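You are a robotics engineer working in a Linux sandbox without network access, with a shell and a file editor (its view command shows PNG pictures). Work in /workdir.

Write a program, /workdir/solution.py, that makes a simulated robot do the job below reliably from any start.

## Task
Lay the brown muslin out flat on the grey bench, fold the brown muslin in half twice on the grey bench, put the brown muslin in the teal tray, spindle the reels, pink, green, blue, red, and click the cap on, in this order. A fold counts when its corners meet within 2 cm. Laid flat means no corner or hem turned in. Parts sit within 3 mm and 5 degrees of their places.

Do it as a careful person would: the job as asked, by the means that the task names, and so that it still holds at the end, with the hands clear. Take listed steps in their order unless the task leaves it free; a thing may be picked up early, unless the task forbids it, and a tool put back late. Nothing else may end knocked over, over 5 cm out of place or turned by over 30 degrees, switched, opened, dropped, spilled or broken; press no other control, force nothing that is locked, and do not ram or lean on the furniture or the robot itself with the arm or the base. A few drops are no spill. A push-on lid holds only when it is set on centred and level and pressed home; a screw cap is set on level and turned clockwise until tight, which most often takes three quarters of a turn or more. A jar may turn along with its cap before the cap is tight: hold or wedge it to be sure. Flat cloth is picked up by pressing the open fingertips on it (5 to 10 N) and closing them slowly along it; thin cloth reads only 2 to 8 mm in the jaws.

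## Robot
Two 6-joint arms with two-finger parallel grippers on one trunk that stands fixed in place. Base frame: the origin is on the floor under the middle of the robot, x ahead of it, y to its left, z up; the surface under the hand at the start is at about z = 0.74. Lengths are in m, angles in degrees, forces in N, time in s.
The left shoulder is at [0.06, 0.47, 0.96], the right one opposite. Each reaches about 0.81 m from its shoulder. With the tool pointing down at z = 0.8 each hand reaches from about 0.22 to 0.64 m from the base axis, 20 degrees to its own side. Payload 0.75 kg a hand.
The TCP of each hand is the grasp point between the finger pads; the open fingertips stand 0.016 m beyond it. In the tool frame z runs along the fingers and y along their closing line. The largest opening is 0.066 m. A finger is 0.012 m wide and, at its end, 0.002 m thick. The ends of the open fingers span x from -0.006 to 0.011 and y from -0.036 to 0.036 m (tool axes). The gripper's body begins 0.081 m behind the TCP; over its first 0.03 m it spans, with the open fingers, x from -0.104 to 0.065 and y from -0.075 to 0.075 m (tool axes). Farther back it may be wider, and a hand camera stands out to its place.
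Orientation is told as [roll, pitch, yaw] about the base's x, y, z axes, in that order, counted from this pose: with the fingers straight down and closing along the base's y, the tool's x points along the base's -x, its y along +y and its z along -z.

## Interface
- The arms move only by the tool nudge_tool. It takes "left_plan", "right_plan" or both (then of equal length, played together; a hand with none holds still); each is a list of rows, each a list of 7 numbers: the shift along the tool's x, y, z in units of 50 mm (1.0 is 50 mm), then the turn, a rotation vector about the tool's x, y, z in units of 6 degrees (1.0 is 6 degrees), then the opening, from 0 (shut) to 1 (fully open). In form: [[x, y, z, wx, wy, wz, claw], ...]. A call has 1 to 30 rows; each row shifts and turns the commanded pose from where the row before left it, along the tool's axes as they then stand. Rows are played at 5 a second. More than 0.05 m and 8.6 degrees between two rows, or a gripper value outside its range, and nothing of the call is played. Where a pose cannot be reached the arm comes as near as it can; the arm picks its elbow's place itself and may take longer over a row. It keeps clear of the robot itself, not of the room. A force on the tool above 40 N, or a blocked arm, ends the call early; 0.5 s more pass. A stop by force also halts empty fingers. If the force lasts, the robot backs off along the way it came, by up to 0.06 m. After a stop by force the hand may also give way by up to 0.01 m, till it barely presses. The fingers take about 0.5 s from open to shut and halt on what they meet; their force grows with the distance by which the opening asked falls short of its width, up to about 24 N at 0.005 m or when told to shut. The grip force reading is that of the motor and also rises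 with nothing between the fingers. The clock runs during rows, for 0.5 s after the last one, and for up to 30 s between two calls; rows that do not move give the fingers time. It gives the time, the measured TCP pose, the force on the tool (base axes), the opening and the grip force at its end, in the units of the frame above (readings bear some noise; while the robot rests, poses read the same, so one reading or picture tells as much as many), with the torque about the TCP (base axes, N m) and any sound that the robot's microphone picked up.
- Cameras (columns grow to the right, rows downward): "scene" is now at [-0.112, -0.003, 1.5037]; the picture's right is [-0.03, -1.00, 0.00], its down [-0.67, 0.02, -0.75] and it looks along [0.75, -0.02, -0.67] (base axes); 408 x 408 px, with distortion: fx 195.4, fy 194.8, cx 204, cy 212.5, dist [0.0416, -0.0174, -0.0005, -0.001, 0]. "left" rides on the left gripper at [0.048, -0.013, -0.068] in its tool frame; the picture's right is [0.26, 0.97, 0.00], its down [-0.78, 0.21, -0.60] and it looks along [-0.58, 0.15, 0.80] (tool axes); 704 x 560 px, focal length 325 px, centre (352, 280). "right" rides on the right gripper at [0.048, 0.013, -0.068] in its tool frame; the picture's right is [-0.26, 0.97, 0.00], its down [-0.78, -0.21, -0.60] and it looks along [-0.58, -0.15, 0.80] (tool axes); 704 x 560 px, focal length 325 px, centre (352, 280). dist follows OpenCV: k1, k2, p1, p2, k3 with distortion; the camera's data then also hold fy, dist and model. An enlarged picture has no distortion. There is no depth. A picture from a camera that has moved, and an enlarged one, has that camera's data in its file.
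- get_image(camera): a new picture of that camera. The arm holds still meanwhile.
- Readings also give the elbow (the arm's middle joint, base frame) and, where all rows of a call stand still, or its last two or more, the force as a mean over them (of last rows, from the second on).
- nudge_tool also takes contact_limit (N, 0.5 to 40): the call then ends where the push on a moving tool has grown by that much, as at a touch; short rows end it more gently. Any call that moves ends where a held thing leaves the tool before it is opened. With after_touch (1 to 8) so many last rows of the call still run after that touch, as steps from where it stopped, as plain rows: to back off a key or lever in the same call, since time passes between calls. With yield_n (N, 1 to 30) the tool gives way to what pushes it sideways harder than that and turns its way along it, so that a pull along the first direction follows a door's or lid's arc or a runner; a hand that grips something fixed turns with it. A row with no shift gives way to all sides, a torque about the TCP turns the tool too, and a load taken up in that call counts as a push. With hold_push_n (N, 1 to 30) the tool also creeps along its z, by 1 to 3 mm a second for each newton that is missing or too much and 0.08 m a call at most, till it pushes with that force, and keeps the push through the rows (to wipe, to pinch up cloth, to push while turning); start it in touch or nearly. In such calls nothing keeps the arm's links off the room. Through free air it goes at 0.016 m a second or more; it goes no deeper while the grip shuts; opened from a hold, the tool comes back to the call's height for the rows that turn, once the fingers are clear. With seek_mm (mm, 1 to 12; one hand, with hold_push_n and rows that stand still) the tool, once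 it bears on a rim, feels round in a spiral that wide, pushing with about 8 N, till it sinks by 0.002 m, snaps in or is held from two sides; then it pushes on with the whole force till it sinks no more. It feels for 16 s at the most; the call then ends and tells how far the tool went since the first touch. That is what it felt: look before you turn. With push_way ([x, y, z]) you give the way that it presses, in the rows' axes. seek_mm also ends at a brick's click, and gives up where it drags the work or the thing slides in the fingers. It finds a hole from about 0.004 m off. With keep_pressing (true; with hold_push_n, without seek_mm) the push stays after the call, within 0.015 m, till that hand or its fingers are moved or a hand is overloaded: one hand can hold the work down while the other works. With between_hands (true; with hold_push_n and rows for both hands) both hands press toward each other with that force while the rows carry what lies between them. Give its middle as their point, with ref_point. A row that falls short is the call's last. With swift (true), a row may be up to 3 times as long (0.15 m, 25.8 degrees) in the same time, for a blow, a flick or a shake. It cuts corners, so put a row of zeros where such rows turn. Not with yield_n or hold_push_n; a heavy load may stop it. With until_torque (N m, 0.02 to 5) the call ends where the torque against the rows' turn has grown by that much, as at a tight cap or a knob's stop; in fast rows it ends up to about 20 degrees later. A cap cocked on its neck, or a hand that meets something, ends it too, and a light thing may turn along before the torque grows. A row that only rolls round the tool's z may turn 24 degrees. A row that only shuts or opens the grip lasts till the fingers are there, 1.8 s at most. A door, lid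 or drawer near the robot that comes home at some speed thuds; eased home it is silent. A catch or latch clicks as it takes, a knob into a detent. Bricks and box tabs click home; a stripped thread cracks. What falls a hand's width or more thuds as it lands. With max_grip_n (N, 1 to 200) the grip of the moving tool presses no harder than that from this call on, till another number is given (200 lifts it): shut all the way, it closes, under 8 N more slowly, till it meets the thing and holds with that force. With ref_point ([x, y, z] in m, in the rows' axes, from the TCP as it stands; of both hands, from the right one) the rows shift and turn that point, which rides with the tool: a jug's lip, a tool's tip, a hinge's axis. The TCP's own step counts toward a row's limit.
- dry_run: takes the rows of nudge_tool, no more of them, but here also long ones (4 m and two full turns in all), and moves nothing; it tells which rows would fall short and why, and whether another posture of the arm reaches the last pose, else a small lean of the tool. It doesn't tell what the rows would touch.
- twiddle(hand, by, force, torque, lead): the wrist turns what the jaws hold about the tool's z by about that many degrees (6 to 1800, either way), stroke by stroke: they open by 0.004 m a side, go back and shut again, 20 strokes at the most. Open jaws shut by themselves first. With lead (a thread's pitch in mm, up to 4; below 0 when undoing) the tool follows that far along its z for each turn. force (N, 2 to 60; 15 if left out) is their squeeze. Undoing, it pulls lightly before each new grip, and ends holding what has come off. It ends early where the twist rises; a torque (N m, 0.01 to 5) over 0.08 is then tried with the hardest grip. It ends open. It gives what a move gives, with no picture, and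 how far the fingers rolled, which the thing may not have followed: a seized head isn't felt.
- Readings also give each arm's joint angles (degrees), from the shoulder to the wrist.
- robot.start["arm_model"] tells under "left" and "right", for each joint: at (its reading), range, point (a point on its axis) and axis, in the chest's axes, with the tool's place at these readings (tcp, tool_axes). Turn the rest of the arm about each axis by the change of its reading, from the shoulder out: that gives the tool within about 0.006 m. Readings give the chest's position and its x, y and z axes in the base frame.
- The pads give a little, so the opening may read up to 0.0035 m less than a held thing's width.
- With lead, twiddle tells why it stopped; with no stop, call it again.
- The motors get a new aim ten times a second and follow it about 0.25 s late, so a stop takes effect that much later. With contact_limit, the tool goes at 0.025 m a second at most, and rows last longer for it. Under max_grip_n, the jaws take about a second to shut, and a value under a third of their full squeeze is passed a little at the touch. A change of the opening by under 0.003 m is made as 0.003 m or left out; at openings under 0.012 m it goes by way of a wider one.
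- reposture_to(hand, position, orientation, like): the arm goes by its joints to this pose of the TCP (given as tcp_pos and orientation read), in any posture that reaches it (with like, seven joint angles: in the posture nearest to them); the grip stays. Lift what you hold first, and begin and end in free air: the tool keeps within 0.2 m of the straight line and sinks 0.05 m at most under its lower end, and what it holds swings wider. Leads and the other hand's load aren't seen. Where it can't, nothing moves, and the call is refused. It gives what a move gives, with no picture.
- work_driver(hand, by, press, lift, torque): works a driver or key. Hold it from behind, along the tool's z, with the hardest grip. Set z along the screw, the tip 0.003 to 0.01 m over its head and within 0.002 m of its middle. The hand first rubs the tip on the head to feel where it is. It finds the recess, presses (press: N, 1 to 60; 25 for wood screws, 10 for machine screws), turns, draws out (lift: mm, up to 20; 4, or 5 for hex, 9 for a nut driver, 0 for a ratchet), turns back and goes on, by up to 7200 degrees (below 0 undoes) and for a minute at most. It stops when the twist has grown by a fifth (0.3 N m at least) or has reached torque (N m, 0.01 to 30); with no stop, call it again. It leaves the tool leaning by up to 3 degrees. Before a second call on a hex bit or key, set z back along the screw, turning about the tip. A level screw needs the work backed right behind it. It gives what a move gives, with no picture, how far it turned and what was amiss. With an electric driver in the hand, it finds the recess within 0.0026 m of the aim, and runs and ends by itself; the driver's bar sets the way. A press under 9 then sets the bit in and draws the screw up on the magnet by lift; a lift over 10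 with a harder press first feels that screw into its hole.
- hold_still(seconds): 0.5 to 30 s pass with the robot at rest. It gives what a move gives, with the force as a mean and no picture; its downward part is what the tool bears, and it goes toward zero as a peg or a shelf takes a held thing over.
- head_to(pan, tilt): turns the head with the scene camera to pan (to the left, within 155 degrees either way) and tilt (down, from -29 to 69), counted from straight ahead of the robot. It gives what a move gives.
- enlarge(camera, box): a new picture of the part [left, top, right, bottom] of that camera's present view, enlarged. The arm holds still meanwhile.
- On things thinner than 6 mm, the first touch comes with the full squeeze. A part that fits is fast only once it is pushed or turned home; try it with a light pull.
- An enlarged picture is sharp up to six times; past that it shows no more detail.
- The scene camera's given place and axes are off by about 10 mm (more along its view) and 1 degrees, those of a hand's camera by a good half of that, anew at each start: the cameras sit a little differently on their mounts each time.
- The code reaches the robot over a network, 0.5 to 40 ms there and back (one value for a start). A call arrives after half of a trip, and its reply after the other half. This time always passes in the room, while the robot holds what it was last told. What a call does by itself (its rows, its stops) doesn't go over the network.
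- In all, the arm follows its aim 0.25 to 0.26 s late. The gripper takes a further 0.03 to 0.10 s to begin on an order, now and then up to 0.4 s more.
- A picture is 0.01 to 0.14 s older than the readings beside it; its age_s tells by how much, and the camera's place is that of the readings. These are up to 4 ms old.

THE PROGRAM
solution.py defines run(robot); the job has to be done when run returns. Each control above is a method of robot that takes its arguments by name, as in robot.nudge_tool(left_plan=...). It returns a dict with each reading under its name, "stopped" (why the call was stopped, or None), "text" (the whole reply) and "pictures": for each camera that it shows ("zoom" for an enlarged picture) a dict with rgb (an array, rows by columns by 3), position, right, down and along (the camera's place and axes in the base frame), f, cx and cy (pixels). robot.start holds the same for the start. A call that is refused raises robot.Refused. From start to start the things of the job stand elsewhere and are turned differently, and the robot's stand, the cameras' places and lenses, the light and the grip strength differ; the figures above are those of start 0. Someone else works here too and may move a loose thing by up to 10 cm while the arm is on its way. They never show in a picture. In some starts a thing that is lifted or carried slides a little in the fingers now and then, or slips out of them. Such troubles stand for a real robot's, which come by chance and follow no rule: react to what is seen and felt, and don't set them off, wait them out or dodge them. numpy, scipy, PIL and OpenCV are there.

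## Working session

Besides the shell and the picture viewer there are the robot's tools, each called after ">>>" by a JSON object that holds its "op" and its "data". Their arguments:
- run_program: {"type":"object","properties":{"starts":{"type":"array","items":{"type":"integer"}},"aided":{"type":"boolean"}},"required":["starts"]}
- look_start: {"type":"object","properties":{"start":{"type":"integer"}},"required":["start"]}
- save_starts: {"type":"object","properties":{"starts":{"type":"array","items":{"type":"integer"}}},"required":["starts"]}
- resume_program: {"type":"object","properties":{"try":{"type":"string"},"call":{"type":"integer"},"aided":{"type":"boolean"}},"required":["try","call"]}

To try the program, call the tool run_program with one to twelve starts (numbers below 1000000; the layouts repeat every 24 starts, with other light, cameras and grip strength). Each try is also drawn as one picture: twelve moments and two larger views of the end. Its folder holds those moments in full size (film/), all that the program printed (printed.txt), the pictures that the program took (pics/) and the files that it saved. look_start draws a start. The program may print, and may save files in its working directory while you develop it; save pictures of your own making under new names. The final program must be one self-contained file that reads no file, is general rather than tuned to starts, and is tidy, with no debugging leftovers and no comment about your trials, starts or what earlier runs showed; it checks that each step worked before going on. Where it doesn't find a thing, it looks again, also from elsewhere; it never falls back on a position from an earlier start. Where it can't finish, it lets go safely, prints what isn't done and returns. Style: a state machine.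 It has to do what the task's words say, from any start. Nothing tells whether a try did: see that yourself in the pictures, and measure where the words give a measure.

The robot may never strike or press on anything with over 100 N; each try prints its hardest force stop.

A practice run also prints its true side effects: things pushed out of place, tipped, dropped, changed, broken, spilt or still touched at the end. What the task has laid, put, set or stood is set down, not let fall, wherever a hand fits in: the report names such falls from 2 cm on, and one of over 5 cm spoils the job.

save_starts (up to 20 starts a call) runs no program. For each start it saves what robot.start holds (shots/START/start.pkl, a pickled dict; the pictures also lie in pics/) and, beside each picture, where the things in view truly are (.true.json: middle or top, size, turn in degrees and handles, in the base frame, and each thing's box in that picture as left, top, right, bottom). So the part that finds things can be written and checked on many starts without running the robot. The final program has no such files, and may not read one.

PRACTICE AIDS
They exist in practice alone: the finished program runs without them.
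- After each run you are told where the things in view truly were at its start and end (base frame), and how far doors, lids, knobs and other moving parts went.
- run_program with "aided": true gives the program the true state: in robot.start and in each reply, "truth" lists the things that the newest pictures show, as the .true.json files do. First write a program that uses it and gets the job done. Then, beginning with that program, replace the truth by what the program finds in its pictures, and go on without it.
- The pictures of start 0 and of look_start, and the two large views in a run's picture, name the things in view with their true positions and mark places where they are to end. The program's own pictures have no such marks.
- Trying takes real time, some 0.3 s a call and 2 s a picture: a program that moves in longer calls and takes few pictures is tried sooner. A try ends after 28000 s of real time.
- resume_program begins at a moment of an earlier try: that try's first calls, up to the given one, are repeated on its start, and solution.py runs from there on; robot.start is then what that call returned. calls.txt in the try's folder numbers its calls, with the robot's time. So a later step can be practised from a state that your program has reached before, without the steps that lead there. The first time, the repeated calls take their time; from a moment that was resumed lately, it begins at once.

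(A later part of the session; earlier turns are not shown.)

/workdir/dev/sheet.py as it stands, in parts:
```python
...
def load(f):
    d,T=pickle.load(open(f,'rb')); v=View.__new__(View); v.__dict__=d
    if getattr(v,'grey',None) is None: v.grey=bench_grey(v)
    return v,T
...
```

```bash
cd /workdir && cat src/e_handling.py src/g_muslin.py
```

```text
# ---------------------------------------------------------------- moves that several steps share

PARKED = {"left": (np.array([0.31, 0.50, 1.04]), pointing(0)), "right": (np.array([0.36, -0.42, 1.02]), pointing(0))}


def reachable_pose(rig, hand, tip, axes):
    """The pose with the fingertips at tip, leaned from these axes as far as the arm needs, its body clear of the bench."""
    leaned = rig.arms[hand].leaned_to_reach(np.asarray(tip, float), axes)
    if leaned is None:
        raise Trouble(f"the {hand} hand cannot reach {np.round(tip, 2)}")
    place, _ = tip_pose(tip, leaned)
    return place + UP * max(0.008 - clearance(hand, (place, leaned), 0.0, ()), 0.0), leaned


def travel(rig, goals, height, **options):
    """Go up to that height, across, and down to the goals."""
    routes = {}
    for hand, (place, axes) in goals.items():
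        here, now = rig.pose(hand)
        routes[hand] = [reachable_pose(rig, hand, at_height(p + a @ FINGERTIP, max(height, (p + a @ FINGERTIP)[2])), a)
                        for p, a in ((here, now), (place, axes))] + [(place, axes)]
    stopped = rig.follow(routes, **options)
    if stopped or any(norm(rig.pose(hand)[0] - place) > 0.025 for hand, (place, _) in goals.items()):
        raise Trouble(f"a hand did not get to its goal ({stopped or 'fell short'})")


def park(rig, hands=HANDS):
    away = [h for h in hands if norm(rig.pose(h)[0] - PARKED[h][0]) > 0.03]
    if away:
        travel(rig, {h: PARKED[h] for h in away}, 0.93, step=0.045)


def pushing_down(rig, hand, force):
    return {"hold_push_n": force, "push_way": [float(x) for x in -rig.pose(hand)[1][2]]}


def slide_tray(rig, tray, goals):
    """Take the tray by its left wall and slide it through the goals (x, y, yaw)."""
    def grip(pose, z):
        outward = perp(toward(pose[2]))
        return tip_pose(at_height(pose[:2] + outward * (TRAY_SIZE / 2 - 0.003), z), pointing(pose[2]))

    low = BENCH_Z + 0.017
    travel(rig, {"left": grip(tray, low + 0.035)}, 0.88, opening={"left": 0.028})
    rig.move({"left": grip(tray, low + 0.03)}, within=0.002)
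    stopped = rig.move({"left": grip(tray, low)}, step=0.015)
    rig.set_jaws({"left": 0.0}, rows=2)
    log('  tray gripped', st(rig, 'left'))  #D
    held = not stopped and 0.002 < rig.opening("left") < 0.009
    if held:
        rig.follow({"left": [grip(goal, low) for goal in goals]}, step=0.018)
        rig.move({"left": grip(goals[-1], low)}, step=0.015)
    rig.set_jaws({"left": 0.022})
    place, axes = rig.pose("left")
    rig.move({"left": (place + 0.06 * UP, axes)})
    if not held:
        raise Trouble("the fingers missed the tray's wall")


# ---------------------------------------------------------------- the muslin

Grip = namedtuple("Grip", "cost target spot axes opening straddles")

STRADDLE_OPENING, STRADDLE_PRESS, BITE = 0.064, 5.0, 0.017
PINCH_OPENING, PINCH_PRESS = 0.042, 6.0
HEM_SPAN = 0.316        # between the fingertips, when they hold a hem taut by its corners
PATS, PAT_PRESS = (0.034, 0.021, 0.009), 2.0    # distances from the corner, and force
# Distance still to go and height of a hand that lays a hanging cloth out behind it, in cloth lengths.
LAY_ROUTE = ((1.15, 1.06), (1.15, 0.92), (0.8, 0.85), (0.57, 0.64), (0.36, 0.43), (0.18, 0.22), (0.06, 0.1), (0.0, 0.055))
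# Share of the way and height of hands that lay a lifted end of the cloth over.
FLIP_ROUTE = ((0.2, 0.148), (0.45, 0.088), (0.7, 0.043), (0.88, 0.025), (1.0, 0.018))
SPRING = 0.059          # folded over and let go, a corner uncurls that far past the fingertips


def bench_pose(spot, axes, rise=0.0):
    """The pose with the fingertips that far above the spot."""
    return tip_pose(at_height(spot, BENCH_Z + 0.002 + rise + FINGERTIP_HALF_WIDTH * abs(axes[2, 0])), axes)


def hover_pose(grip):
    """The pose from which the hand's camera sees the spot of the grip."""
    return bench_pose(grip.spot - 0.04 * grip.axes[:2, 2], grip.axes, 0.05)


class Muslin:
    """Spreading, folding and carrying the muslin on the free part of the bench."""

    def __init__(self, rig, front, right, posts):
        self.rig, self.front, self.right, self.posts = rig, front, right, posts
        self.place = np.array([front + 0.032, max(right + 0.02, -0.04)])    # of the near right corner, laid flat
        self.near = np.array([front + 0.2, right + 0.15])
        self.laid_by_hem = False
        self.chance = np.random.default_rng(0)

    # -- looking

    def see(self):
        zone = at_height(rectangle((self.front + 0.21, self.right + 0.2), (0.46, 0.6), 0.0), BENCH_Z)
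        sheet = Sheet(self.rig.scene_view(zone), Chart((self.front - 0.002, -0.45), (0.95, 0.7), 0.0015), self.near, 0.004)
        self.near = sheet.middle
        snap(self.rig, sheet)  #D
        return sheet

    def see_close(self, hand, spot):
        low = np.maximum(spot - 0.075, [self.front, -np.inf])
        view = self.rig.look(hand)
        save(f'h{self.rig.ncall:03d}', view)  #D
        return Sheet(view, Chart(low, spot + 0.075, 0.0007), spot, 0.0006)

    @staticmethod
    def is_flat(sheet):
        tips = sheet.corners()
        sides = [norm(a.corner - b.corner) for a, b in zip(tips, tips[1:] + tips[:1])]
        return all(map(is_square, tips)) and min(sides) > CLOTH_SIDE - 0.017 and sheet.share > 0.94

    def lies_ready(self, sheet):
        """Whether the cloth lies flat, and where both hands can fold it."""
        right, _, _, left = (tip.corner for tip in sheet.corners())
        return (self.is_flat(sheet) and abs(right[1] - self.place[1]) < 0.04 and abs(heading(left - right) - 90) < 8
                and self.front + 0.017 < min(left[0], right[0]) < self.front + 0.1)

    # -- taking hold

    def fits(self, hand, spot, axes, opening):
        fingers = spot + np.outer((1, -1), opening / 2 * axes[:2, 1])
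        return (fingers[:, 0].min() > self.front + 0.002 and fingers[:, 1].min() > self.right - 0.065
                and clearance(hand, bench_pose(spot, axes), opening, self.posts) > 0.006)

    @staticmethod
    def straddles(sheet, tip, yaw, bite):
        """Spots and openings for a grip across the tip, the best first."""
        ways = ((sheet.straddle_spot(tip, yaw, opening, share * bite), opening)
                for share in (1.0, 0.85, 0.7) for opening in (STRADDLE_OPENING, 0.054))
        return ((spot, opening) for spot, opening in ways if spot is not None)

    def plan_grip(self, hand, sheet, target, tip=None):
        """The best way for that hand to take the cloth at the target, or None; across the tip, if there is one."""
        arm, options = self.rig.arms[hand], []
        ahead = arm.heading_to(target)
        for yaw in ahead + np.arange(-110, 111, 10):
            askew = abs(wrap(yaw - heading(tip.inward), 180)) if tip else 0.0
            strain = askew / 40 + abs(yaw - ahead) / 150
            if tip and askew < 35:
                options += [(strain + rank / 5, yaw, spot, opening, True)
                            for rank, (spot, opening) in enumerate(self.straddles(sheet, tip, yaw, BITE))]
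            spot = sheet.pinch_spot(target, yaw, PINCH_OPENING)
            if spot is not None:
                options.append((strain + 100 * norm(spot - target), yaw, spot, PINCH_OPENING, False))
        best = None
        for cost, yaw, spot, opening, straddles in sorted(options, key=lambda option: option[0]):
            if best and cost >= best.cost:
                break
            axes = arm.level_grip(at_height(spot, BENCH_Z), yaw)
            if axes is not None and self.fits(hand, spot, axes, opening):
                grip = Grip(cost + (lean_of(axes) / 25) ** 2, target, spot, axes, opening, straddles)
                best = grip if best is None or grip.cost < best.cost else best
        return best

    def corner_grip(self, hand, tip, lean=0.0):
        """The grip straight across a square corner, leaning at least that far."""
        arm = self.rig.arms[hand]
        spot = tip.corner + BITE * tip.inward
        yaw = arm.heading_to(spot) + wrap(heading(tip.inward) - arm.heading_to(spot), 180)
        axes = arm.level_grip(at_height(spot, BENCH_Z), yaw)
        if axes is None:
            raise Trouble(f"a corner is out of the {hand} hand's reach")
        return Grip(0.0, tip.point, spot, pointing(yaw, max(lean, lean_of(axes))), STRADDLE_OPENING, True)

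    def hover(self, grips):
        travel(self.rig, {h: hover_pose(g) for h, g in grips.items()}, 0.86,
               opening={h: STRADDLE_OPENING for h in grips}, step=0.045)

    def aim(self, hand, grip, bite, exactly):
        """The grip as the hand's own camera sees it from just above."""
        sheet, yaw = self.see_close(hand, grip.spot), yaw_of(grip.axes)
        tips = [tip for tip in sheet.tips(0.024) if grip.straddles and norm(tip.point - grip.target) < 0.03]
        for tip in sorted(tips, key=lambda tip: norm(tip.point - grip.target)):
            for spot, opening in self.straddles(sheet, tip, yaw, bite):
                if self.fits(hand, spot, grip.axes, opening):
                    return grip._replace(target=tip.point, spot=spot, opening=opening)
        spot = None if exactly else sheet.pinch_spot(grip.spot, yaw, PINCH_OPENING)
        if spot is None or norm(spot - grip.spot) > 0.035 or not self.fits(hand, spot, grip.axes, PINCH_OPENING):
            raise Trouble("the muslin is not where it was seen")
        return grip._replace(spot=spot, opening=PINCH_OPENING, straddles=False)

    def holds(self, hand):
        return self.rig.jaws[hand] == 0 and self.rig.opening(hand) > 0.0005

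    def take(self, hand, grip, bite=BITE, exactly=False):
        """From just above, press the open fingertips down and shut them slowly; gives the grip as it was made."""
        rig = self.rig
        for _ in range(3):
            grip = self.aim(hand, grip, bite, exactly)
            opening, press = grip.opening, STRADDLE_PRESS if grip.straddles else PINCH_PRESS
            down = bench_pose(grip.spot, grip.axes)
            rig.move({hand: bench_pose(grip.spot, grip.axes, 0.015)}, within=0.002, opening={hand: opening})
            if norm(rig.pose(hand)[0] - down[0]) > 0.025:
                raise Trouble("a hand did not get down to the muslin")
            rig.follow({hand: [down, rig.arms[hand].pressing_pose(*down, -0.7 * press * UP)]}, step=0.008, pressing=True)
            rig.set_jaws({hand: opening}, rows=2, **pushing_down(rig, hand, press))
            log('  pressed', grip.straddles, f3(grip.spot), 'yaw', round(yaw_of(grip.axes)), st(rig, hand))  #D
            for _ in range(4):
                if not rig.set_jaws({hand: 0.0}, rows=1 + int(rig.jaws[hand] / 0.007), **pushing_down(rig, hand, press)):
                    break
                rig.jaws[hand], rig.aim[hand] = rig.opening(hand), read_pose(rig.reading, hand)
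            rig.follow({hand: [down, bench_pose(grip.spot, grip.axes, 0.015)]}, step=0.012)
            log('  shut', st(rig, hand)); save(f'g{rig.ncall:03d}', rig.look(hand))  #D
            if self.holds(hand):
                return grip
            rig.move({hand: hover_pose(grip)}, opening={hand: STRADDLE_OPENING})
        raise Trouble("the fingers did not catch the muslin")

    # -- carrying

    def carry(self, routes, step=0.03, within=None):
        """Take the cloth through waypoints (tip, axes), the hands leaning as far as their arms need."""
        rig = self.rig
        poses = {h: [reachable_pose(rig, h, tip, axes) for tip, axes in route] for h, route in routes.items()}
        stopped = rig.follow(poses, step=step) or rig.correct({h: route[-1] for h, route in poses.items()}, within)
        if stopped or not all(self.holds(hand) for hand in routes):
            raise Trouble("the muslin slipped out of the fingers")

    def glide(self, goals, step=0.035):
        """Carry the cloth straight to each hand's (tip, axes)."""
        rig, routes = self.rig, {}
        shares = np.linspace(0, 1, 2 + int(max(norm(tip - rig.tip(h)) for h, (tip, _) in goals.items()) / 0.07))[1:]
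        for hand, (tip, axes) in goals.items():
            here, now, last = rig.tip(hand), rig.pose(hand)[1], reachable_pose(rig, hand, tip, axes)[1]
            routes[hand] = [(here + t * (tip - here), now @ turn(t * rotvec_of(now.T @ last))) for t in shares]
        self.carry(routes, step)

    def stretch(self, most):
        """Move the hands apart until the cloth holds them back; tells how far apart they keep it taut."""
        rig, gain = self.rig, 0.016
        while True:
            apart = rig.tip("left") - rig.tip("right")
            if norm(apart) > most - 0.008:
                return min(norm(apart), most)
            self.carry({h: [(rig.tip(h) + SIDE[h] * 0.008 * unit(apart), rig.pose(h)[1])] for h in HANDS})
            gain, last = norm(rig.tip("left") - rig.tip("right")) - norm(apart), gain
            log('   stretch', f3(norm(apart) + gain), f3(gain), f3(rig.force('right')[1] - rig.force('left')[1], 1))  #D
            if gain + last < 0.02:
                return norm(apart) - 0.004

    def lay(self, ends, axes, way, length, room=1.15):
        """Lay the hanging cloth out behind the hands as they go that way to their ends, over room lengths at most."""
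        routes = {h: [(end + at_height(-min(back, room) * length * way, up * length), axes[h]) for back, up in LAY_ROUTE]
                  for h, end in ends.items()}
        self.glide({h: route[0] for h, route in routes.items()})
        self.carry({h: route[1:] for h, route in routes.items()}, step=0.022)

    def release(self, hands):
        """Open the hands where they are and take them away."""
        rig = self.rig
        rig.set_jaws({h: 0.04 for h in hands}, rows=2)
        rig.follow({h: [reachable_pose(rig, h, rig.tip(h) + 0.05 * UP, rig.pose(h)[1])] for h in hands}, step=0.02)
        park(rig)

    def put_down(self):
        """Lower whatever the hands still hold of the cloth onto the free part of the bench, and let go."""
        rig = self.rig
        holding = [h for h in HANDS if self.holds(h)]
        if holding:
            inward = np.mean([np.clip(rig.tip(h)[:2], self.place + 0.08, self.place + (0.16, 0.2)) - rig.tip(h)[:2]
                              for h in holding], 0) * (len(holding) == 1 or np.array([1, 0]))
            rig.follow({h: [reachable_pose(rig, h, at_height(rig.tip(h)[:2] + inward, z), pointing(yaw_of(rig.pose(h)[1])))
                            for z in (rig.tip(h)[2], BENCH_Z + 0.04)] for h in holding})
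            self.release(holding)

    # -- spreading

    def open_further(self, sheet):
        """One step toward flat: lay the cloth out by a hem if one shows, else open it crosswise."""
        hem = self.plan_hem(sheet) if sheet.share > (0.7 if self.laid_by_hem else 0.3) else None
        self.laid_by_hem = False
        if hem:
            self.lay_by_hem(sheet, *hem)
            self.laid_by_hem = True
        else:
            self.open_crosswise(self.lift_by_a_corner(sheet))

    def lift_by_a_corner(self, sheet):
        choices = [(grip.cost / 3 + corner_doubt(tip) / 2 - 25 * norm(tip.point - sheet.middle) + self.chance.random(), hand, grip)
                   for tip in sheet.tips() for hand in HANDS for grip in [self.plan_grip(hand, sheet, tip.point, tip)] if grip]
        if not choices:
            raise Trouble("no part of the muslin is within reach")
        _, hand, grip = min(choices, key=lambda choice: choice[0])
        self.hover({hand: grip})
        self.take(hand, grip)
        axes = pointing(self.rig.arms[hand].heading_to(sheet.middle))
        self.glide({hand: (at_height((self.rig.tip(hand)[:2] + sheet.middle) / 2, BENCH_Z + 0.2), axes)})
        self.glide({hand: (at_height(self.place + (0.1, 0.11), BENCH_Z + 0.47), axes)})
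        return hand

    def open_crosswise(self, hand):
        """One hand holds the cloth by a corner. The other takes it beside the opposite one, and both lay it out."""
        rig, other = self.rig, OTHER[hand]
        first, last = ((self.front + 0.08, 0.21), (self.front + 0.2, self.right + 0.02)) if hand == "right" else (
            (self.front + 0.1, self.right + 0.05), (self.front + 0.2, self.right + 0.42))
        first, last = np.array(first), np.array(last)
        axes = pointing(rig.arms[hand].heading_to((first + last) / 2))
        route = [(at_height(first + t * (last - first), BENCH_Z + up), axes)
                 for t, up in ((0, 0.46), (0.15, 0.42), (0.4, 0.33), (0.65, 0.24), (0.85, 0.17), (1, 0.13))]
        self.glide({hand: route[0]})
        self.carry({hand: route[1:]}, step=0.025)
        sheet = self.see()
        end = sheet.tip_toward(heading(first - last)).index
        beside = [sheet.edge[(end + k * round(0.06 / sheet.STEP)) % len(sheet.edge)] for k in (1, -1)]
        grips = [grip for point in beside for grip in [self.plan_grip(other, sheet, point)] if grip]
        if not grips:
            raise Trouble("the trailing end of the muslin is out of reach")
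        grip = min(grips, key=lambda grip: grip.cost)
        self.hover({other: grip})
        self.take(other, grip)
        apart = np.clip(norm(rig.tip("left") - rig.tip("right")) - 0.02, 0.22, 0.4)
        axes = {h: pointing(-SIDE[h] * 35) for h in HANDS}
        self.glide({h: (np.array([self.front + 0.08, self.right + 0.22 + SIDE[h] * apart / 2, BENCH_Z + 0.3]), axes[h])
                    for h in HANDS})
        apart = self.stretch(0.43)
        self.lay({h: np.array([self.front + 0.29, self.right + 0.02 + apart * (h == "left"), BENCH_Z]) for h in HANDS},
                 axes, toward(0), 0.24)
        self.release(HANDS)

    def plan_hem(self, sheet):
        """Both hands' tips and grips for the pair of tips that looks most like the ends of a hem, or None."""
        choices, grips = [], {}
        for a, b in itertools.permutations(sheet.tips(), 2):
            length = norm(b.point - a.point)
            bow = np.abs((sheet.arc(a.index, b.index) - a.point) @ perp(unit(b.point - a.point))).max()
            if 0.26 < length < 0.365 and bow < 0.04:
                tips = dict(zip(("right", "left"), sorted((a, b), key=lambda tip: tip.point[1])))
                for hand, tip in tips.items():
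                    if (hand, tip.index) not in grips:
                        grips[hand, tip.index] = self.plan_grip(hand, sheet, tip.point, tip)
                pair = {hand: grips[hand, tip.index] for hand, tip in tips.items()}
                if all(pair.values()):
                    doubt = abs(length - 0.338) / 0.02 + bow / 0.012 + corner_doubt(a) + corner_doubt(b)
                    choices.append((doubt + sum(grip.cost for grip in pair.values()) / 4 + self.chance.random(), tips, pair))
                log('  hem', f3(a.point), f3(b.point), f3(choices[-1][0], 1) if all(pair.values()) else None)  #D
        return min(choices, key=lambda choice: choice[0])[1:] if choices else None

    def lay_by_hem(self, sheet, tips, grips):
        """Lift the cloth by the ends of a hem and lay it out, so that its good corners come to lie near the robot."""
        rig, hem = self.rig, tips["left"].point - tips["right"].point
        self.hover(grips)
        grips = {h: self.take(h, grips[h]) for h in HANDS}
        held_well = (sheet.share > 0.7 and norm(tips["left"].corner - tips["right"].corner) > CLOTH_SIDE - 0.02
                     and all(is_square(tips[h]) and grips[h].straddles for h in HANDS)
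                     and (sheet.middle - tips["right"].point) @ toward(0) > 0.1 and abs(heading(hem) - 90) < 35)
        inset = np.mean([abs((g.spot - tips["right"].point) @ perp(unit(hem))) for g in grips.values()])
        length = CLOTH_SIDE - 0.007 - np.clip(inset, 0.01, 0.04)
        axes = {h: pointing(np.clip(wrap(yaw_of(g.axes) + 90 - heading(hem)), -70, 70)) for h, g in grips.items()}
        span = grips["left"].spot - grips["right"].spot
        apart, centre = min(norm(span) - 0.02, HEM_SPAN), grips["right"].spot + span / 2
        middle = self.place[1] + CLOTH_SIDE / 2 - 0.02 * (not held_well)
        self.glide({h: (at_height(centre + SIDE[h] * apart / 2 * unit(span) + 0.4 * (sheet.middle - centre), BENCH_Z + 0.15),
                        grips[h].axes) for h in HANDS})
        self.glide({h: (np.array([self.front + 0.17, middle + SIDE[h] * apart / 2, BENCH_Z + 0.37]), axes[h]) for h in HANDS})
        apart = HEM_SPAN if held_well else self.stretch(HEM_SPAN)
        log('  lay', 'fine' if held_well else 'rough', f3(length), f3(apart))  #D
        x = self.place[0] + (CLOTH_SIDE - length - 0.005 if held_well else length)
        ends = {h: np.array([x, middle + SIDE[h] * apart / 2, BENCH_Z]) for h in HANDS}
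        if not held_well:
            self.lay(ends, axes, toward(0), length, (x - self.front) / length)
            return self.release(HANDS)
        room = next((room for room in np.arange(1.15, 1.0, -0.025) if rig.arms["right"].leaned_to_reach(
            ends["right"] + length * np.array([room, 0, LAY_ROUTE[0][1]]), axes["right"], 78) is not None), 1.0)
        for _ in range(3):
            self.lay(ends, axes, toward(180), length, room)
            sheet = self.see()
            if all(is_square(sheet.tip_toward(way)) and sheet.tip_toward(way).corner[0] > x + length - 0.02 for way in (-45, 45)):
                break
        return self.release(HANDS)

    # -- folding

    def tips_now(self):
        return {h: self.rig.tip(h)[:2] for h in HANDS}

    def carry_over(self, ends, route, axes, step, within):
        """Carry the cloth toward the ends through a route of (share of the way, height)."""
        self.carry({h: [(at_height(start + t * (ends[h] - start), BENCH_Z + up), axes[h]) for t, up in route]
                    for h, start in self.tips_now().items()}, step, within)

    def take_corners(self, grips, bite):
        self.hover(grips)
        return {hand: self.take(hand, grip, bite, exactly=True) for hand, grip in grips.items()}

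    def fold_once(self, sheet):
        """Lay the near hem over onto the far one."""
        near_right, far_right, far_left, near_left = sheet.corners()
        self.take_corners({"left": self.corner_grip("left", near_left), "right": self.corner_grip("right", near_right)}, 0.018)
        width = norm(far_left.corner - far_right.corner)
        self.flip(np.array([0.265, 0.34]), toward(0), toward(-90), width, (0.015, width - 0.015),
                  {h: pointing(-SIDE[h] * 45) for h in HANDS})

    def fold_twice(self, sheet):
        """Lay the strip's right end over onto its left end; the left hand has the two corners, the right the crease."""
        near_right, far_right, _, _ = sheet.corners()
        grips = self.take_corners({"left": self.corner_grip("left", far_right),
                                   "right": self.corner_grip("right", near_right, lean=30)}, 0.022)
        span = norm(grips["left"].spot - grips["right"].spot)
        self.flip(np.array([0.46, -0.035]), toward(90), toward(180), norm(far_right.corner - near_right.corner),
                  (0.015, 0.015 + max(span, 0.14)), {"left": pointing(-45), "right": pointing(45, 31)})

    def flip(self, lifted, way, along, width, insets, axes):
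        """Lift the held end, the left hand to lifted, and lay it over that way onto the other end.

        The ends run along from the left hand's corner; insets are the hands' distances from it."""
        insets = dict(zip(HANDS, insets))
        self.carry_over({h: lifted + (insets[h] - insets["left"]) * along for h in HANDS}, ((0.5, 0.08), (1.0, 0.2)), axes, 0.025, 0.004)
        lower, sense = self.see(), round(perp(way) @ along)
        corner = self.corner_near(lower, lifted + 0.21 * way - insets["left"] * along, 0.06)
        end = lower.edge[(corner.index + sense * np.arange(10, round(0.65 * width / lower.STEP))) % len(lower.edge)]
        along = fit_line(end[np.abs((end - corner.corner) @ way) < 0.035])[1]
        way = -sense * perp(along)
        log('  lower', f3(corner.corner), f3(along), f3(width), insets)  #D
        self.carry_over({h: corner.corner + insets[h] * along - SPRING * way for h in HANDS}, FLIP_ROUTE, axes, 0.018, 0.003)
        peek(self.rig, 'held', PAIRS[sense]); checkpoint(JOB[0], 'held')  #D
        self.smooth({"left": corner.corner, "right": corner.corner + width * along}, way, along, axes)

    def smooth(self, corners, way, along, axes):
        """Let go, stroke the curled corners out, which slides the cloth along, and pat them flat."""
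        rig, inward = self.rig, {h: unit(SIDE[h] * along - way) for h in HANDS}
        rig.set_jaws({h: 0.025 for h in HANDS}, rows=2)
        rig.follow({h: [reachable_pose(rig, h, at_height(start + t * (corners[h] + 0.008 * way - start), BENCH_Z + up), axes[h])
                        for t, up in ((0.25, 0.007), (1.0, 0.007), (1.1, 0.035))] for h, start in self.tips_now().items()}, 0.01)
        peek(rig, 'swept', PAIRS[round(perp(way) @ along)])  #D
        park(rig)
        sheet = self.see()
        for hands in [HANDS] if norm(corners["left"] - corners["right"]) > 0.25 else zip(HANDS):
            self.pat({h: sheet.tip_toward(heading(-inward[h])).corner for h in hands}, inward, axes)
            park(rig)
        peek(rig, 'patted', PAIRS[round(perp(way) @ along)])  #D

    def pat(self, corners, inward, axes):
        """Press raised corners flat with the shut fingertips, working outward along their diagonals."""
        rig = self.rig
        for back in PATS:
            poses = {h: [reachable_pose(rig, h, at_height(corner + back * inward[h], BENCH_Z + up), axes[h]) for up in (0.04, 0.004)]
                     for h, corner in corners.items()}
            travel(rig, {h: above for h, (above, _) in poses.items()}, 0.86 if back == PATS[0] else BENCH_Z,
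                   opening={h: 0.0 for h in poses}, step=0.045)
            rig.follow({h: [down, rig.arms[h].pressing_pose(*down, -PAT_PRESS * UP)] for h, (_, down) in poses.items()},
                       0.012, pressing=True)
            log('  pat', *[st(rig, h) for h in poses])  #D
            rig.follow({h: p[::-1] for h, p in poses.items()}, step=0.025)

    @staticmethod
    def corner_near(sheet, point, within):
        tip = min(sheet.tips(), key=lambda tip: norm(tip.point - point), default=None)
        if tip is None or norm(tip.point - point) > within:
            raise Trouble("the corner to fold onto is not in sight")
        return tip

    def lay_in_tray(self, sheet, tray):
        """Take all four corners in one grip and lay the folded cloth in along the tray's diagonal."""
        rig, grip = self.rig, self.corner_grip("left", sheet.tip_toward(45))
        self.take_corners({"left": grip}, 0.024)
        way, length = toward(tray[2] + 45), 0.225
        axes = pointing(heading(way))
        self.glide({"left": (at_height((grip.spot + sheet.middle) / 2, BENCH_Z + 0.12), grip.axes)}, step=0.025)
        self.glide({"left": (at_height(sheet.middle, BENCH_Z + 0.29), axes)}, step=0.025)
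        end = at_height(tray[:2] + 0.102 * way, BENCH_Z + TRAY_FLOOR + 0.005)
        self.glide({"left": (end + at_height(-length * way, 0.29), axes)})
        save(f's{rig.ncall:03d}', rig.scene_view(rig.tip('left') - [0, 0, 0.12], 0.2))  #D
        self.lay({"left": end}, {"left": axes}, way, length, 1.0)
        self.release(["left"])
```

```bash
cd /workdir && cat src/y_job.py dev/debug.py dev/run0.py dev/run1.py dev/t6.py dev/t25.py; cat dev/g_drape.py.txt | sed -n '/def carry_over/,$p' | head -170; cat build.py show shown m
```

```text
# ---------------------------------------------------------------- the job

class Job:
    """The state machine. Each state does one step, checks it, and names the state that follows."""

    # State: how often it may be entered, and the state that follows trouble in it.
    STATES = {"survey": (3, "survey"), "move_tray_aside": (4, "move_tray_aside"), "spread": (24, "spread"),
              "fold_once": (8, "spread"), "fold_twice": (8, "spread"), "stow": (6, "spread"),
              "move_tray_back": (4, "move_tray_back")}

    def __init__(self, robot):
        self.rig = Rig(robot)
        self.state, self.visits = "survey", dict.fromkeys(self.STATES, 0)
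        self.muslin = self.tray = self.tray_home = self.tray_aside = None

    def step(self):
        state = self.state
        self.visits[state] += 1
        try:
            self.state = getattr(self, state)()
        except Trouble as trouble:
            log('TROUBLE', state, trouble)  #D
            self.state = self.STATES[state][1]
            self.recover()

    def recover(self):
        if self.muslin:
            self.muslin.put_down()
        park(self.rig)

    def survey(self):
        rig = self.rig
        rig.call("head_to", pan=0, tilt=48)
        rig.move(PARKED, opening={h: FULL_OPENING for h in HANDS})
        rig.scene = View(rig.call("get_image", camera="scene")["pictures"]["scene"])
        survey = Survey(rig)
        survey.take_pictures()
        agreement = survey.solve()
        log(agreement, survey.board, survey.tray, survey.bench)  #D
        rig.scene = rig.scene.moved(rig.scene.place + rig.scene_error[:3], turn(rig.scene_error[3:]) @ rig.scene.axes)
        self.board, self.holes = survey.board, survey.holes
        rig.board = survey.board  #D
        front, right = survey.bench[0], survey.board[1] + 0.17
        self.spindle = guess_spindle(survey.shots[1]["view"], survey.board)
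        posts = [(*self.spindle, 0.008, BOARD_Z + SPINDLE_HEIGHT), (*self.spindle, SPINDLE_FOOT_RADIUS, BOARD_Z + 0.013)]
        posts += [(*hole[:2], REEL_RADIUS[name] + 0.003, BOARD_Z + 0.029) for name, hole in survey.holes.items()]
        self.muslin = Muslin(rig, front, right, posts)
        self.tray_home = np.r_[survey.tray[:2], wrap(survey.tray[2], 90)]
        self.tray, self.tray_aside = self.tray_home, np.array([front + 0.135, right + 0.67, 0.0])
        return "move_tray_aside"

    def tray_route(self):
        home, aside = self.tray_home, self.tray_aside
        return [home, np.array([aside[0] + 0.005, home[1] + 0.03, home[2] / 2]), np.array([aside[0], home[1] + 0.08, 0.0]), aside]

    def move_tray_aside(self):
        slide_tray(self.rig, self.tray, self.tray_route()[1:])
        park(self.rig)
        self.tray = self.tray_aside
        return "spread"

    def spread(self):
        sheet = self.muslin.see()
        if self.muslin.lies_ready(sheet):
            return "fold_once"
        self.muslin.open_further(sheet)
        return "spread"

    def fold_once(self):
        self.muslin.fold_once(self.muslin.see())
        return "fold_twice"

    def fold_twice(self):
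        self.muslin.fold_twice(self.muslin.see())
        return "stow"

    def stow(self):
        self.muslin.lay_in_tray(self.muslin.see(), self.tray)
        save('tray1', self.rig.scene_view(at_height(self.tray[:2], BENCH_Z), 0.18)); log('in tray', f3(tcorners(self.rig)))  #D
        return "move_tray_back"

    def move_tray_back(self):
        slide_tray(self.rig, self.tray, self.tray_route()[-2::-1])
        park(self.rig)
        save('tray2', self.rig.scene_view(at_height(self.tray_home[:2], BENCH_Z), 0.18)); log('home', f3(tcorners(self.rig)))  #D
        return "done"
import time, pickle, traceback, os
_LOG=[None]
def log(*a):
    if _LOG[0] is None: _LOG[0]=open('log.txt','a')
    print(*a,file=_LOG[0],flush=True)
def f3(v,n=3): return np.round(np.asarray(v,float),n).tolist()
TRUTH={}
_call=Rig.call
def _logged(self,control,**k):
    r=_call(self,control,**k); self.ncall=getattr(self,'ncall',0)+1
    for t in r.get('truth') or []: TRUTH[t['name']]=t
    if r.get('stopped'): log('   STOP',self.ncall,r['stopped'][:150])
    return r
Rig.call=_logged
def st(rig,h): return f"[{rig.ncall} t{rig.reading['time_s']}] {h} tip{f3(rig.tip(h),4)} lean{angle_between(rig.pose(h)[1][:,2],-UP):.0f} F{f3(rig.force(h),1)} w{rig.opening(h)}"
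import glob as _glob, copy as _copy
def checkpoint(job,name):
    rig=job.rig; robot=rig.robot; rig.robot=None; rig.reading.pop('pictures',None)
    f=open(f'ck_{rig.ncall:04d}_{name}.pkl','wb'); _P(f).dump((dict(job.__dict__),TRUTH)); f.close(); rig.robot=robot
    open('ck.txt','a').write(f"{rig.ncall} {name} {rig.reading['time_s']} {' '.join(map(str,list(rig.reading['left_tcp_pos'])+list(rig.reading['right_tcp_pos'])))}\n")
    log('== checkpoint',rig.ncall,name,rig.reading['time_s'])
class _P(pickle.Pickler):
    def persistent_id(self,o):
        return o.__name__ if isinstance(o,type) and globals().get(o.__name__) is o and o.__module__==Trouble.__module__ else None
    def reducer_override(self,o):
        t=type(o)
        if t.__module__==Trouble.__module__ and globals().get(t.__name__) is t and not isinstance(o,type):
            import copyreg; return copyreg._reconstructor,(t,object,None),o.__dict__
        return NotImplemented
class _U(pickle.Unpickler):
    def persistent_load(self,n): return globals()[n]
def restore(job,robot):
    JOB[0]=job
    s=robot.start
    if s['time_s']<1: return None
    key=np.r_[s['time_s']*0.01,s['left_tcp_pos'],s['right_tcp_pos']]; c=[]
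    for f in _glob.glob('/workdir/runs/*_start'+os.getcwd().split('start')[-1].split('_')[0]+'*/ck.txt'):
        for l in open(f):
            w=l.split(); c.append((round(norm(np.array(w[2:],float)*np.r_[0.01,np.ones(6)]-key),4),-int(f.split('/')[-2][:3]),f[:-6]+f'ck_{int(w[0]):04d}_{w[1]}.pkl',w[1]))
    d,_,f,name=min(c); log('restore',f,d)
    state,T=_U(open(f,'rb')).load(); job.__dict__.update(state); TRUTH.update(T); job.rig.robot=robot
    if d>0.003:
        rig=job.rig; rig.reading.update({k:v for k,v in s.items() if k!='pictures'})
        for h in HANDS: rig.aim[h]=read_pose(s,h); rig.jaws[h]=rig.opening(h) if rig.opening(h)>0.012 else 0.0
        rig.lead={h:np.zeros(6) for h in HANDS}; rig.ncall=500
    return name
def save(name,view):
    cv2.imwrite(name+'.png',view.rgb[...,::-1]); pickle.dump((view.__dict__,dict(TRUTH)),open(name+'.pkl','wb'))
def gauge(job,p):
    job=getattr(job,'rig',job)
    B=np.array(TRUTH['small project board']['centre']); p=np.asarray(p,float)
    return (p-B)@turn(UP*np.radians(wrap(job.board[2],180))).T+np.r_[job.board[:2],B[2]]
def tcorners(job): return gauge(job,TRUTH['brown muslin']['own_corners'])
_play=Rig.play
def _checked(self,paths,**k):
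    for h,p in paths.items():
        sp=[self.arms[h].spare(a,b) for a,b,_ in p]
        if min(sp)<-1: log('   REACH',h,f3(min(sp),1),f3(p[int(np.argmin(sp))][0]))
    return _play(self,paths,**k)
Rig.play=_checked

def snap(rig,sh):
    name=f's{rig.ncall:03d}'; save(name,sh.view)
    m=TRUTH.get('brown muslin')
    log(name,'share',f3(sh.share,2),*[f"({t.corner[0]:.3f},{t.corner[1]:.3f} a{t.angle:.0f} c{t.crooked*1000:.1f} b{t.blunt*1000:.1f})" for t in sh.corners()])
    if m: log('     true',f3(tcorners(rig)),'open',m['lies_open'],'top',m['top_z'])

def peek(rig,tag,pairs=((0,1),(3,2))):
    rig.call('get_image',camera='scene'); c=tcorners(rig)
    log('  ',tag,*[f3((c[a]-c[b])*1000,0) for a,b in pairs],'low',*[f3(c[b][:2]) for a,b in pairs],'top',TRUTH['brown muslin']['top_z'])

PAIRS={-1:((0,1),(3,2)),1:((0,2),(1,2),(3,2))}; JOB=[None]
def run(robot):
    job=Job.__new__(Job)
    if not restore(job,robot): job.__init__(robot)
    t0=job.rig.reading['time_s']
    while job.state!='done' and not STOP(job,job.rig.reading['time_s']-t0):
        try: job.step()
        except Exception: log(traceback.format_exc()); return
        checkpoint(job,job.state)
def next_experiment():
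    for k in range(1000):
        try: os.close(os.open(f'/workdir/dev/exp/{k}',os.O_CREAT|os.O_EXCL)); return k
        except FileExistsError: pass
def run(robot):
    job=Job.__new__(Job)
    if not restore(job,robot): job.__init__(robot)
    k=next_experiment(); log('experiment',k)
    try: EXPERIMENTS[k%len(EXPERIMENTS)](job)
    except Exception: log(traceback.format_exc())
    checkpoint(job,job.state)
def steps(job,state,n):
    job.state=state
    for _ in range(n):
        job.step(); checkpoint(job,job.state)
        if job.state in('spread','done'): break
def STOP(job,t): return t>260
_restore=restore
def restore(job,robot):
    name=_restore(job,robot)
    if name and not hasattr(job.rig,'lead'): job.rig.lead={h:np.zeros(6) for h in HANDS}
    if name=='end':
        rig=job.rig; rig.grey={'left':np.array([171,184,181.]),'right':np.array([179,181,174.])}; rig.board=job.board
        rig.grey['scene']=bench_grey(rig.scene)
        job.muslin=Muslin(rig,job.front,job.yr,job.m.posts); job.state='spread'; job.visits=dict.fromkeys(Job.STATES,0)
        job.tray_home=np.r_[job.tray[:2],wrap(job.tray[2],90)]; job.tray=job.tray_aside=np.array([job.front+0.135,job.yr+0.67,0]); del job.m
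    return name
exec(open('/workdir/dev/t6.py').read()); exec(open('/workdir/dev/run1.py').read())
def side(rig,n): save(f's{rig.ncall:03d}',rig.scene_view(np.array([[0.2,0.13,0.7],[0.5,0.13,1.0]]),0.2)); log(n,f3(tcorners(rig)))
def edge1(job,back=0.05,low=0.27,span=0.318,yc=0.13):
    self=job.muslin; rig=job.rig; sheet=self.see(); f=self.front
    near_right, far_right, far_left, near_left = sheet.corners()
    self.take_corners({"left": self.corner_grip("left", near_left), "right": self.corner_grip("right", near_right)}, 0.017)
    checkpoint(job,'gripped')
    axes={h: pointing(-SIDE[h] * 45) for h in HANDS}
    def go(route,step,within=None): self.carry({h:[(np.array([x,yc+SIDE[h]*span/2,BENCH_Z+z]),axes[h]) for x,z in route] for h in HANDS},step,within)
    self.carry_over({h:np.array([f+0.06,yc+SIDE[h]*span/2]) for h in HANDS},((0.4,0.1),(1,0.25)),axes,0.03,None)
    go(((f+0.03,0.35),(f-back,0.36)),0.03); side(rig,'hang')
    go(((f-back,low),),0.02); side(rig,'low')
    go(((f+0.05,low-0.03),(f+0.15,0.21),(f+0.25,0.2)),0.025,0.004)
    lower=self.see(); tips={'left':lower.tip_toward(135),'right':lower.tip_toward(-135)}
    along=unit(tips['left'].corner-tips['right'].corner); mid=(tips['left'].corner+tips['right'].corner)/2
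    self.carry_over({h:mid+SIDE[h]*0.323/2*along-0.012*perp(along) for h in HANDS},FLIP_ROUTE,axes,0.018,0.003)
    peek(rig,'held'); checkpoint(job,'held')
    rig.set_jaws({h:0.04 for h in HANDS},rows=2); peek(rig,'open')
    rig.move({h:(rig.pose(h)[0]+0.05*UP,axes[h]) for h in HANDS},opening={h:0.064 for h in HANDS})
    park(rig); self.see(); job.state='fold_twice'
EXPERIMENTS=[edge1]
import glob,sys
code=''.join(open(f).read() for f in sorted(glob.glob('/workdir/src/[a-y]_*.py')))
clean=''.join(l for l in code.splitlines(True) if not l.rstrip().endswith('#D'))
open('/workdir/dev/lib.py','w').write(clean)
if len(sys.argv)>1:
    code+='\n\n'+open('/workdir/dev/debug.py').read()+'\n\n'+open('/workdir/dev/run0.py').read()+''.join(open(f).read() for f in sys.argv[1:])
else:
    code=clean+open('/workdir/src/z_run.py').read()
open('/workdir/solution.py','w').write(code)
#!/bin/bash
# usage: ./show [n back] [pattern] -> log of the run and a montage of its pictures
cd /workdir; d=$(ls -d runs/*/ | tail -${1:-1} | head -1); echo $d; date +%T; grep -v '^s[0-9]' $d/log.txt | cut -c1-${W:-210}; ./m ${C:-4} ${H:-330} $(ls -tr $d/${2:-s[0-9]*}.png)
#!/bin/bash
# usage: ./shown n pattern -> logs of the last n runs and one montage
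cd /workdir; ds=$(ls -d runs/*/ | tail -$1); date +%T; fs=""
for d in $ds; do echo $d; grep -v '^s[0-9]\|^restore\|^== \|^experiment' $d/log.txt | cut -c1-${W:-210}; fs="$fs $(ls -tr $d/$2.png)"; done; ./m ${C:-4} ${H:-300} $fs
#!/bin/bash
# usage: ./m cols height files...  -> view/a.png
python /workdir/dev/mont.py /workdir/view/a.png "$@"
```

```bash
cd /workdir && sed -n '/-- folding/,$p' dev/g_drape.py.txt | head -150; cat runs/071*/log.txt | cut -c1-250 | tail -30; python - <<'E'
import json,glob
f=sorted(glob.glob('shots/14/pics/*scene*.true.json')+glob.glob('shots/14/*scene*.true.json'))
print(f)
for t in json.load(open(f[0])): print(t if isinstance(t,dict) else t)
E
```

```text
    # -- folding

    def pat(self, corners, inward, axes):
        """Press raised corners flat with the shut fingertips, working outward along their diagonals."""
        rig = self.rig
        for back in (0.036, 0.023, 0.011):
            poses = {h: [bench_pose(corner + back * inward[h], axes[h], rise) for rise in (0.035, 0.012, 0.002)]
                     for h, corner in corners.items()}
            rig.follow({h: p[:1] for h, p in poses.items()}, opening={h: 0.0 for h in poses})
            rig.follow({h: p[1:2] for h, p in poses.items()}, step=0.02)
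            rig.follow({h: [p[2], rig.arms[h].pressing_pose(*p[2], -PAT_PRESS * UP)] for h, p in poses.items()}, 0.008, pressing=True)
            log('  pat', *[st(rig, h) for h in poses])  #D
            rig.follow({h: p[::-2] for h, p in poses.items()}, step=0.025)

    def carry_along(self, starts, ends, route, axes, step, within=None):
        """Carry the cloth from starts toward ends through a route of (share of the way, height)."""
        self.carry({h: [(at_height(starts[h] + t * (ends[h] - starts[h]), BENCH_Z + up), axes[h]) for t, up in route]
                    for h in starts}, step, within)

    def tips_now(self):
        return {h: self.rig.tip(h)[:2] for h in HANDS}

    def fold_once(self, sheet):
        """Lift the near hem, and lay it over so that its corners spring onto the far ones."""
        rig = self.rig
        near_right, far_right, far_left, near_left = sheet.corners()
        grips = {"left": self.corner_grip("left", near_left), "right": self.corner_grip("right", near_right)}
        self.hover(grips)
        for hand, grip in grips.items():
            self.take(hand, grip, FOLD_BITE, exactly=True)
        axes = {h: pointing(-SIDE[h] * 45) for h in HANDS}
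        lifted = {h: FLIP_FROM + (0.0, SIDE[h] * FLIP_SPAN / 2) for h in HANDS}
        self.carry_along(self.tips_now(), lifted, ((0.5, 0.08), (1.0, 0.2)), axes, 0.025, 0.005)

        lower = self.see()
        left = self.corner_near(lower, lifted["left"] + (0.205, 0.018), 0.06)
        hem = lower.arc(left.index - round(0.22 / lower.STEP), left.index - round(0.02 / lower.STEP))[::-1]
        across = -fit_line(hem[np.abs(hem[:, 0] - left.corner[0]) < 0.035])[1]
        way, half = -perp(across), norm(far_left.corner - far_right.corner) / 2
        middle = left.corner - half * across
        goals = {h: middle - SPRING * way + SIDE[h] * FLIP_SPAN / 2 * across for h in HANDS}
        log('  lower', f3(left.corner), f3(middle - half * across))  #D
        self.carry_along(self.tips_now(), goals, FLIP_ROUTE, axes, 0.018, 0.003)
        self.see()  #D
        outward = {h: unit(way + SIDE[h] * across) for h in HANDS}
        rig.set_jaws({h: 0.04 for h in HANDS}, rows=2)
        corners = {h: middle + SIDE[h] * (half - 0.005) * across for h in HANDS}
        axes = {h: rig.arms[h].level_grip(at_height(corners[h], BENCH_Z), yaw_of(axes[h])) for h in HANDS}
        rig.follow({h: [bench_pose(rig.tip(h)[:2] + 0.035 * outward[h], axes[h], up) for up in (0.016, 0.05)] for h in HANDS}, 0.014)
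        [save(f'o{rig.ncall:03d}{h}', rig.look(h)) for h in HANDS]; log('     true', f3(tcorners(rig)))  #D
        self.pat(corners, {h: -outward[h] for h in HANDS}, axes)
        rig.move({h: bench_pose(corners[h] + 0.01 * way, axes[h], 0.08) for h in HANDS}, opening={h: STRADDLE_OPENING for h in HANDS})
        [save(f'v{rig.ncall:03d}{h}', rig.look(h)) for h in HANDS]  #D
        park(rig)

    def fold_twice(self, sheet):
        """Hang the strip by its right end, lay its free half down behind the hands, and lay the held half back over it.

        The left hand has the two corners, the right hand the end of the crease."""
        rig = self.rig
        near_right, far_right, _, _ = sheet.corners()
        grips = {"left": self.corner_grip("left", far_right), "right": self.corner_grip("right", near_right, lean=30)}
        self.hover(grips)
        grips = {h: self.take(h, grip, FOLD_BITE + 0.002, exactly=True) for h, grip in grips.items()}
        span = norm(grips["left"].spot - grips["right"].spot)
        corner, way = self.drape(span, norm(far_right.corner - near_right.corner))
        axes = {"left": pointing(heading(way) - 135), "right": pointing(heading(way) - 45, 31)}
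        for route in RETURN_ROUTE:
            held = corner + HELD_INSET[0] * way + HELD_INSET[1] * perp(way)
            self.carry_along(self.tips_now(), {"left": held, "right": held + span * perp(way)}, route, axes, 0.018, 0.003)
            if route is not RETURN_ROUTE[-1]:
                try:
                    corner = self.corner_near(self.see_close("left", corner), corner, 0.025).corner
                except Trouble:
                    log('  corner hidden')  #D
                    pass
            log('  back', f3(corner), st(rig, 'left'), st(rig, 'right')); self.see()  #D
        rig.set_jaws({h: 0.04 for h in HANDS}, rows=2)
        rig.follow({h: [reachable_pose(rig, h, rig.tip(h) + 0.05 * UP, rig.pose(h)[1])] for h in HANDS}, step=0.02)
        park(rig, ["right"])
        save(f'o{rig.ncall:03d}', rig.look('left')); log('     true', f3(tcorners(rig)))  #D
        self.pat({"left": corner}, {"left": unit(way + perp(way))}, {"left": rig.pose("left")[1]})
        rig.move({"left": bench_pose(corner, rig.pose("left")[1], 0.08)}, opening={"left": STRADDLE_OPENING})  #D
        save(f'v{rig.ncall:03d}', rig.look('left'))  #D
        park(rig)

    def drape(self, span, width):
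        """Lay the free half of the hanging strip down flat; gives its two corners' place and the way it runs from there."""
        way = toward(DRAPE_HEADING)
        axes = {"left": pointing(DRAPE_HEADING - 135), "right": pointing(DRAPE_HEADING - 45, 31)}
        starts = {h: DRAPE_FROM - SIDE[h] * span / 2 * perp(way) for h in HANDS}
        ends = {h: starts[h] + DRAPE_LENGTH * way for h in HANDS}
        lift = ((0.2, 0.1), (0.5, 0.25), (0.8, 0.36), (1.0, 0.37))
        for _ in range(4):
            self.carry_along(self.tips_now(), starts, lift, axes, 0.035)
            self.see()  #D
            for route in DRAPE_ROUTE:
                self.carry_along(starts, ends, route, axes, 0.03, 0.004)
            crease = self.see().tip_toward(DRAPE_HEADING + 140)
            expected = crease.corner + width * toward(heading(crease.inward) - 45)
            try:
                corner = self.corner_near(self.see_close("left", expected), expected, 0.05)
                end = corner.corner - crease.corner
                log('  lower', *[f3([*t.corner, t.angle, t.crooked, t.blunt]) for t in (crease, corner)], f3(norm(end)), heading(end) + 90)  #D
                if is_square(corner) and abs(norm(end) - width) < 0.02 and abs(unit(end) @ way) < 0.2:
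                    return corner.corner, perp(unit(end))
            except Trouble:
                log('  no corner', f3(crease.corner), f3(expected))  #D
                pass
            lift = ((0.3, 0.27), (0.8, 0.36), (1.0, 0.37))
        raise Trouble("the free half of the muslin does not lie down flat")

    @staticmethod
    def corner_near(sheet, point, within):
        tip = min(sheet.tips(), key=lambda tip: norm(tip.point - point), default=None)
        if tip is None or norm(tip.point - point) > within:
            raise Trouble("the corner to fold onto is not in sight")
        return tip

    def lay_in_tray(self, sheet, tray):
        """Take all four corners in one grip and lay the folded cloth in along the tray's diagonal."""
        rig, grip = self.rig, self.corner_grip("left", sheet.tip_toward(DRAPE_HEADING - 135))
        self.hover({"left": grip})
        self.take("left", grip, bite=0.022, exactly=True)
        way, length = toward(tray[2] - 45), 0.225
        axes = pointing(heading(way))
        self.glide({"left": (at_height((grip.spot + sheet.middle) / 2, BENCH_Z + 0.12), grip.axes)}, step=0.025)
        self.glide({"left": (at_height(sheet.middle, BENCH_Z + 0.29), axes)}, step=0.025)
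        end = at_height(tray[:2] + 0.102 * way, BENCH_Z + TRAY_FLOOR + 0.005)
        self.glide({"left": (end + at_height(-length * way, 0.29), axes)})
        save(f's{rig.ncall:03d}', rig.scene_view(rig.tip('left') - [0, 0, 0.12], 0.2))  #D
        self.lay({"left": end}, {"left": axes}, way, length, 1.0)
        self.release(["left"])
restore /workdir/runs/015_start14/ck_0136_end.pkl 0.0002
experiment 0
s137 share 0.98 (0.297,-0.090 a84 c2.0 b4.3) (0.646,-0.088 a95 c0.6 b0.8) (0.633,0.266 a91 c0.6 b2.0) (0.294,0.252 a85 c2.5 b3.9)
     true [[0.302, -0.092, 0.741], [0.651, -0.092, 0.741], [0.637, 0.265, 0.741], [0.292, 0.254, 0.752]] open 0.96 top 0.752
  pressed True [0.304, 0.24] yaw -45 [143 t230.0] left tip[0.3027, 0.2393, 0.7429] lean0 F[2.3, -3.8, 5.2] w0.0539
  shut [145 t235.1] left tip[0.3026, 0.2418, 0.7596] lean0 F[-0.6, 1.4, -3.3] w0.0012
  pressed True [0.305, -0.076] yaw 46 [152 t240.1] right tip[0.3047, -0.0767, 0.743] lean0 F[0.1, 0.7, 7.1] w0.0535
  shut [154 t249.8] right tip[0.3037, -0.0753, 0.7608] lean0 F[0.5, 0.8, -3.3] w0.0018
== checkpoint 155 gripped 249.8
hang [[0.221, -0.038, 1.097], [0.269, -0.019, 0.78], [0.249, 0.314, 0.79], [0.22, 0.3, 1.118]]
low [[0.222, -0.037, 1.01], [0.287, -0.032, 0.695], [0.274, 0.311, 0.697], [0.222, 0.3, 1.024]]
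s164 share 1.35 (0.384,-0.065 a92 c0.7 b0.7) (0.822,-0.010 a73 c5.2 b4.6) (1.725,0.843 a1 c5.8 b975.3) (0.356,0.285 a91 c0.7 b2.7)
     true [[0.524, -0.036, 0.935], [0.383, -0.067, 0.741], [0.356, 0.285, 0.742], [0.523, 0.299, 0.951]] open 0.54 top 0.957
   held [3.0, 11.0, 14.0] [4.0, -4.0, 28.0] low [0.384, -0.067] [0.356, 0.285] top 0.776
== checkpoint 167 held 265.8
   open [4.0, 12.0, 8.0] [-7.0, -16.0, 2.0] low [0.384, -0.067] [0.356, 0.286] top 0.763
s172 share 0.52 (0.384,-0.066 a90 c0.6 b1.5) (0.563,-0.053 a89 c0.7 b2.5) (0.528,0.305 a88 c0.8 b0.8) (0.350,0.285 a84 c3.1 b7.5)
     true [[0.388, -0.055, 0.749], [0.384, -0.067, 0.741], [0.356, 0.286, 0.742], [0.349, 0.27, 0.744]] open 0.5 top 0.763
== checkpoint 172 fold_twice 271.7
['shots/14/pics/000_scene.true.json']
time_s
things
```

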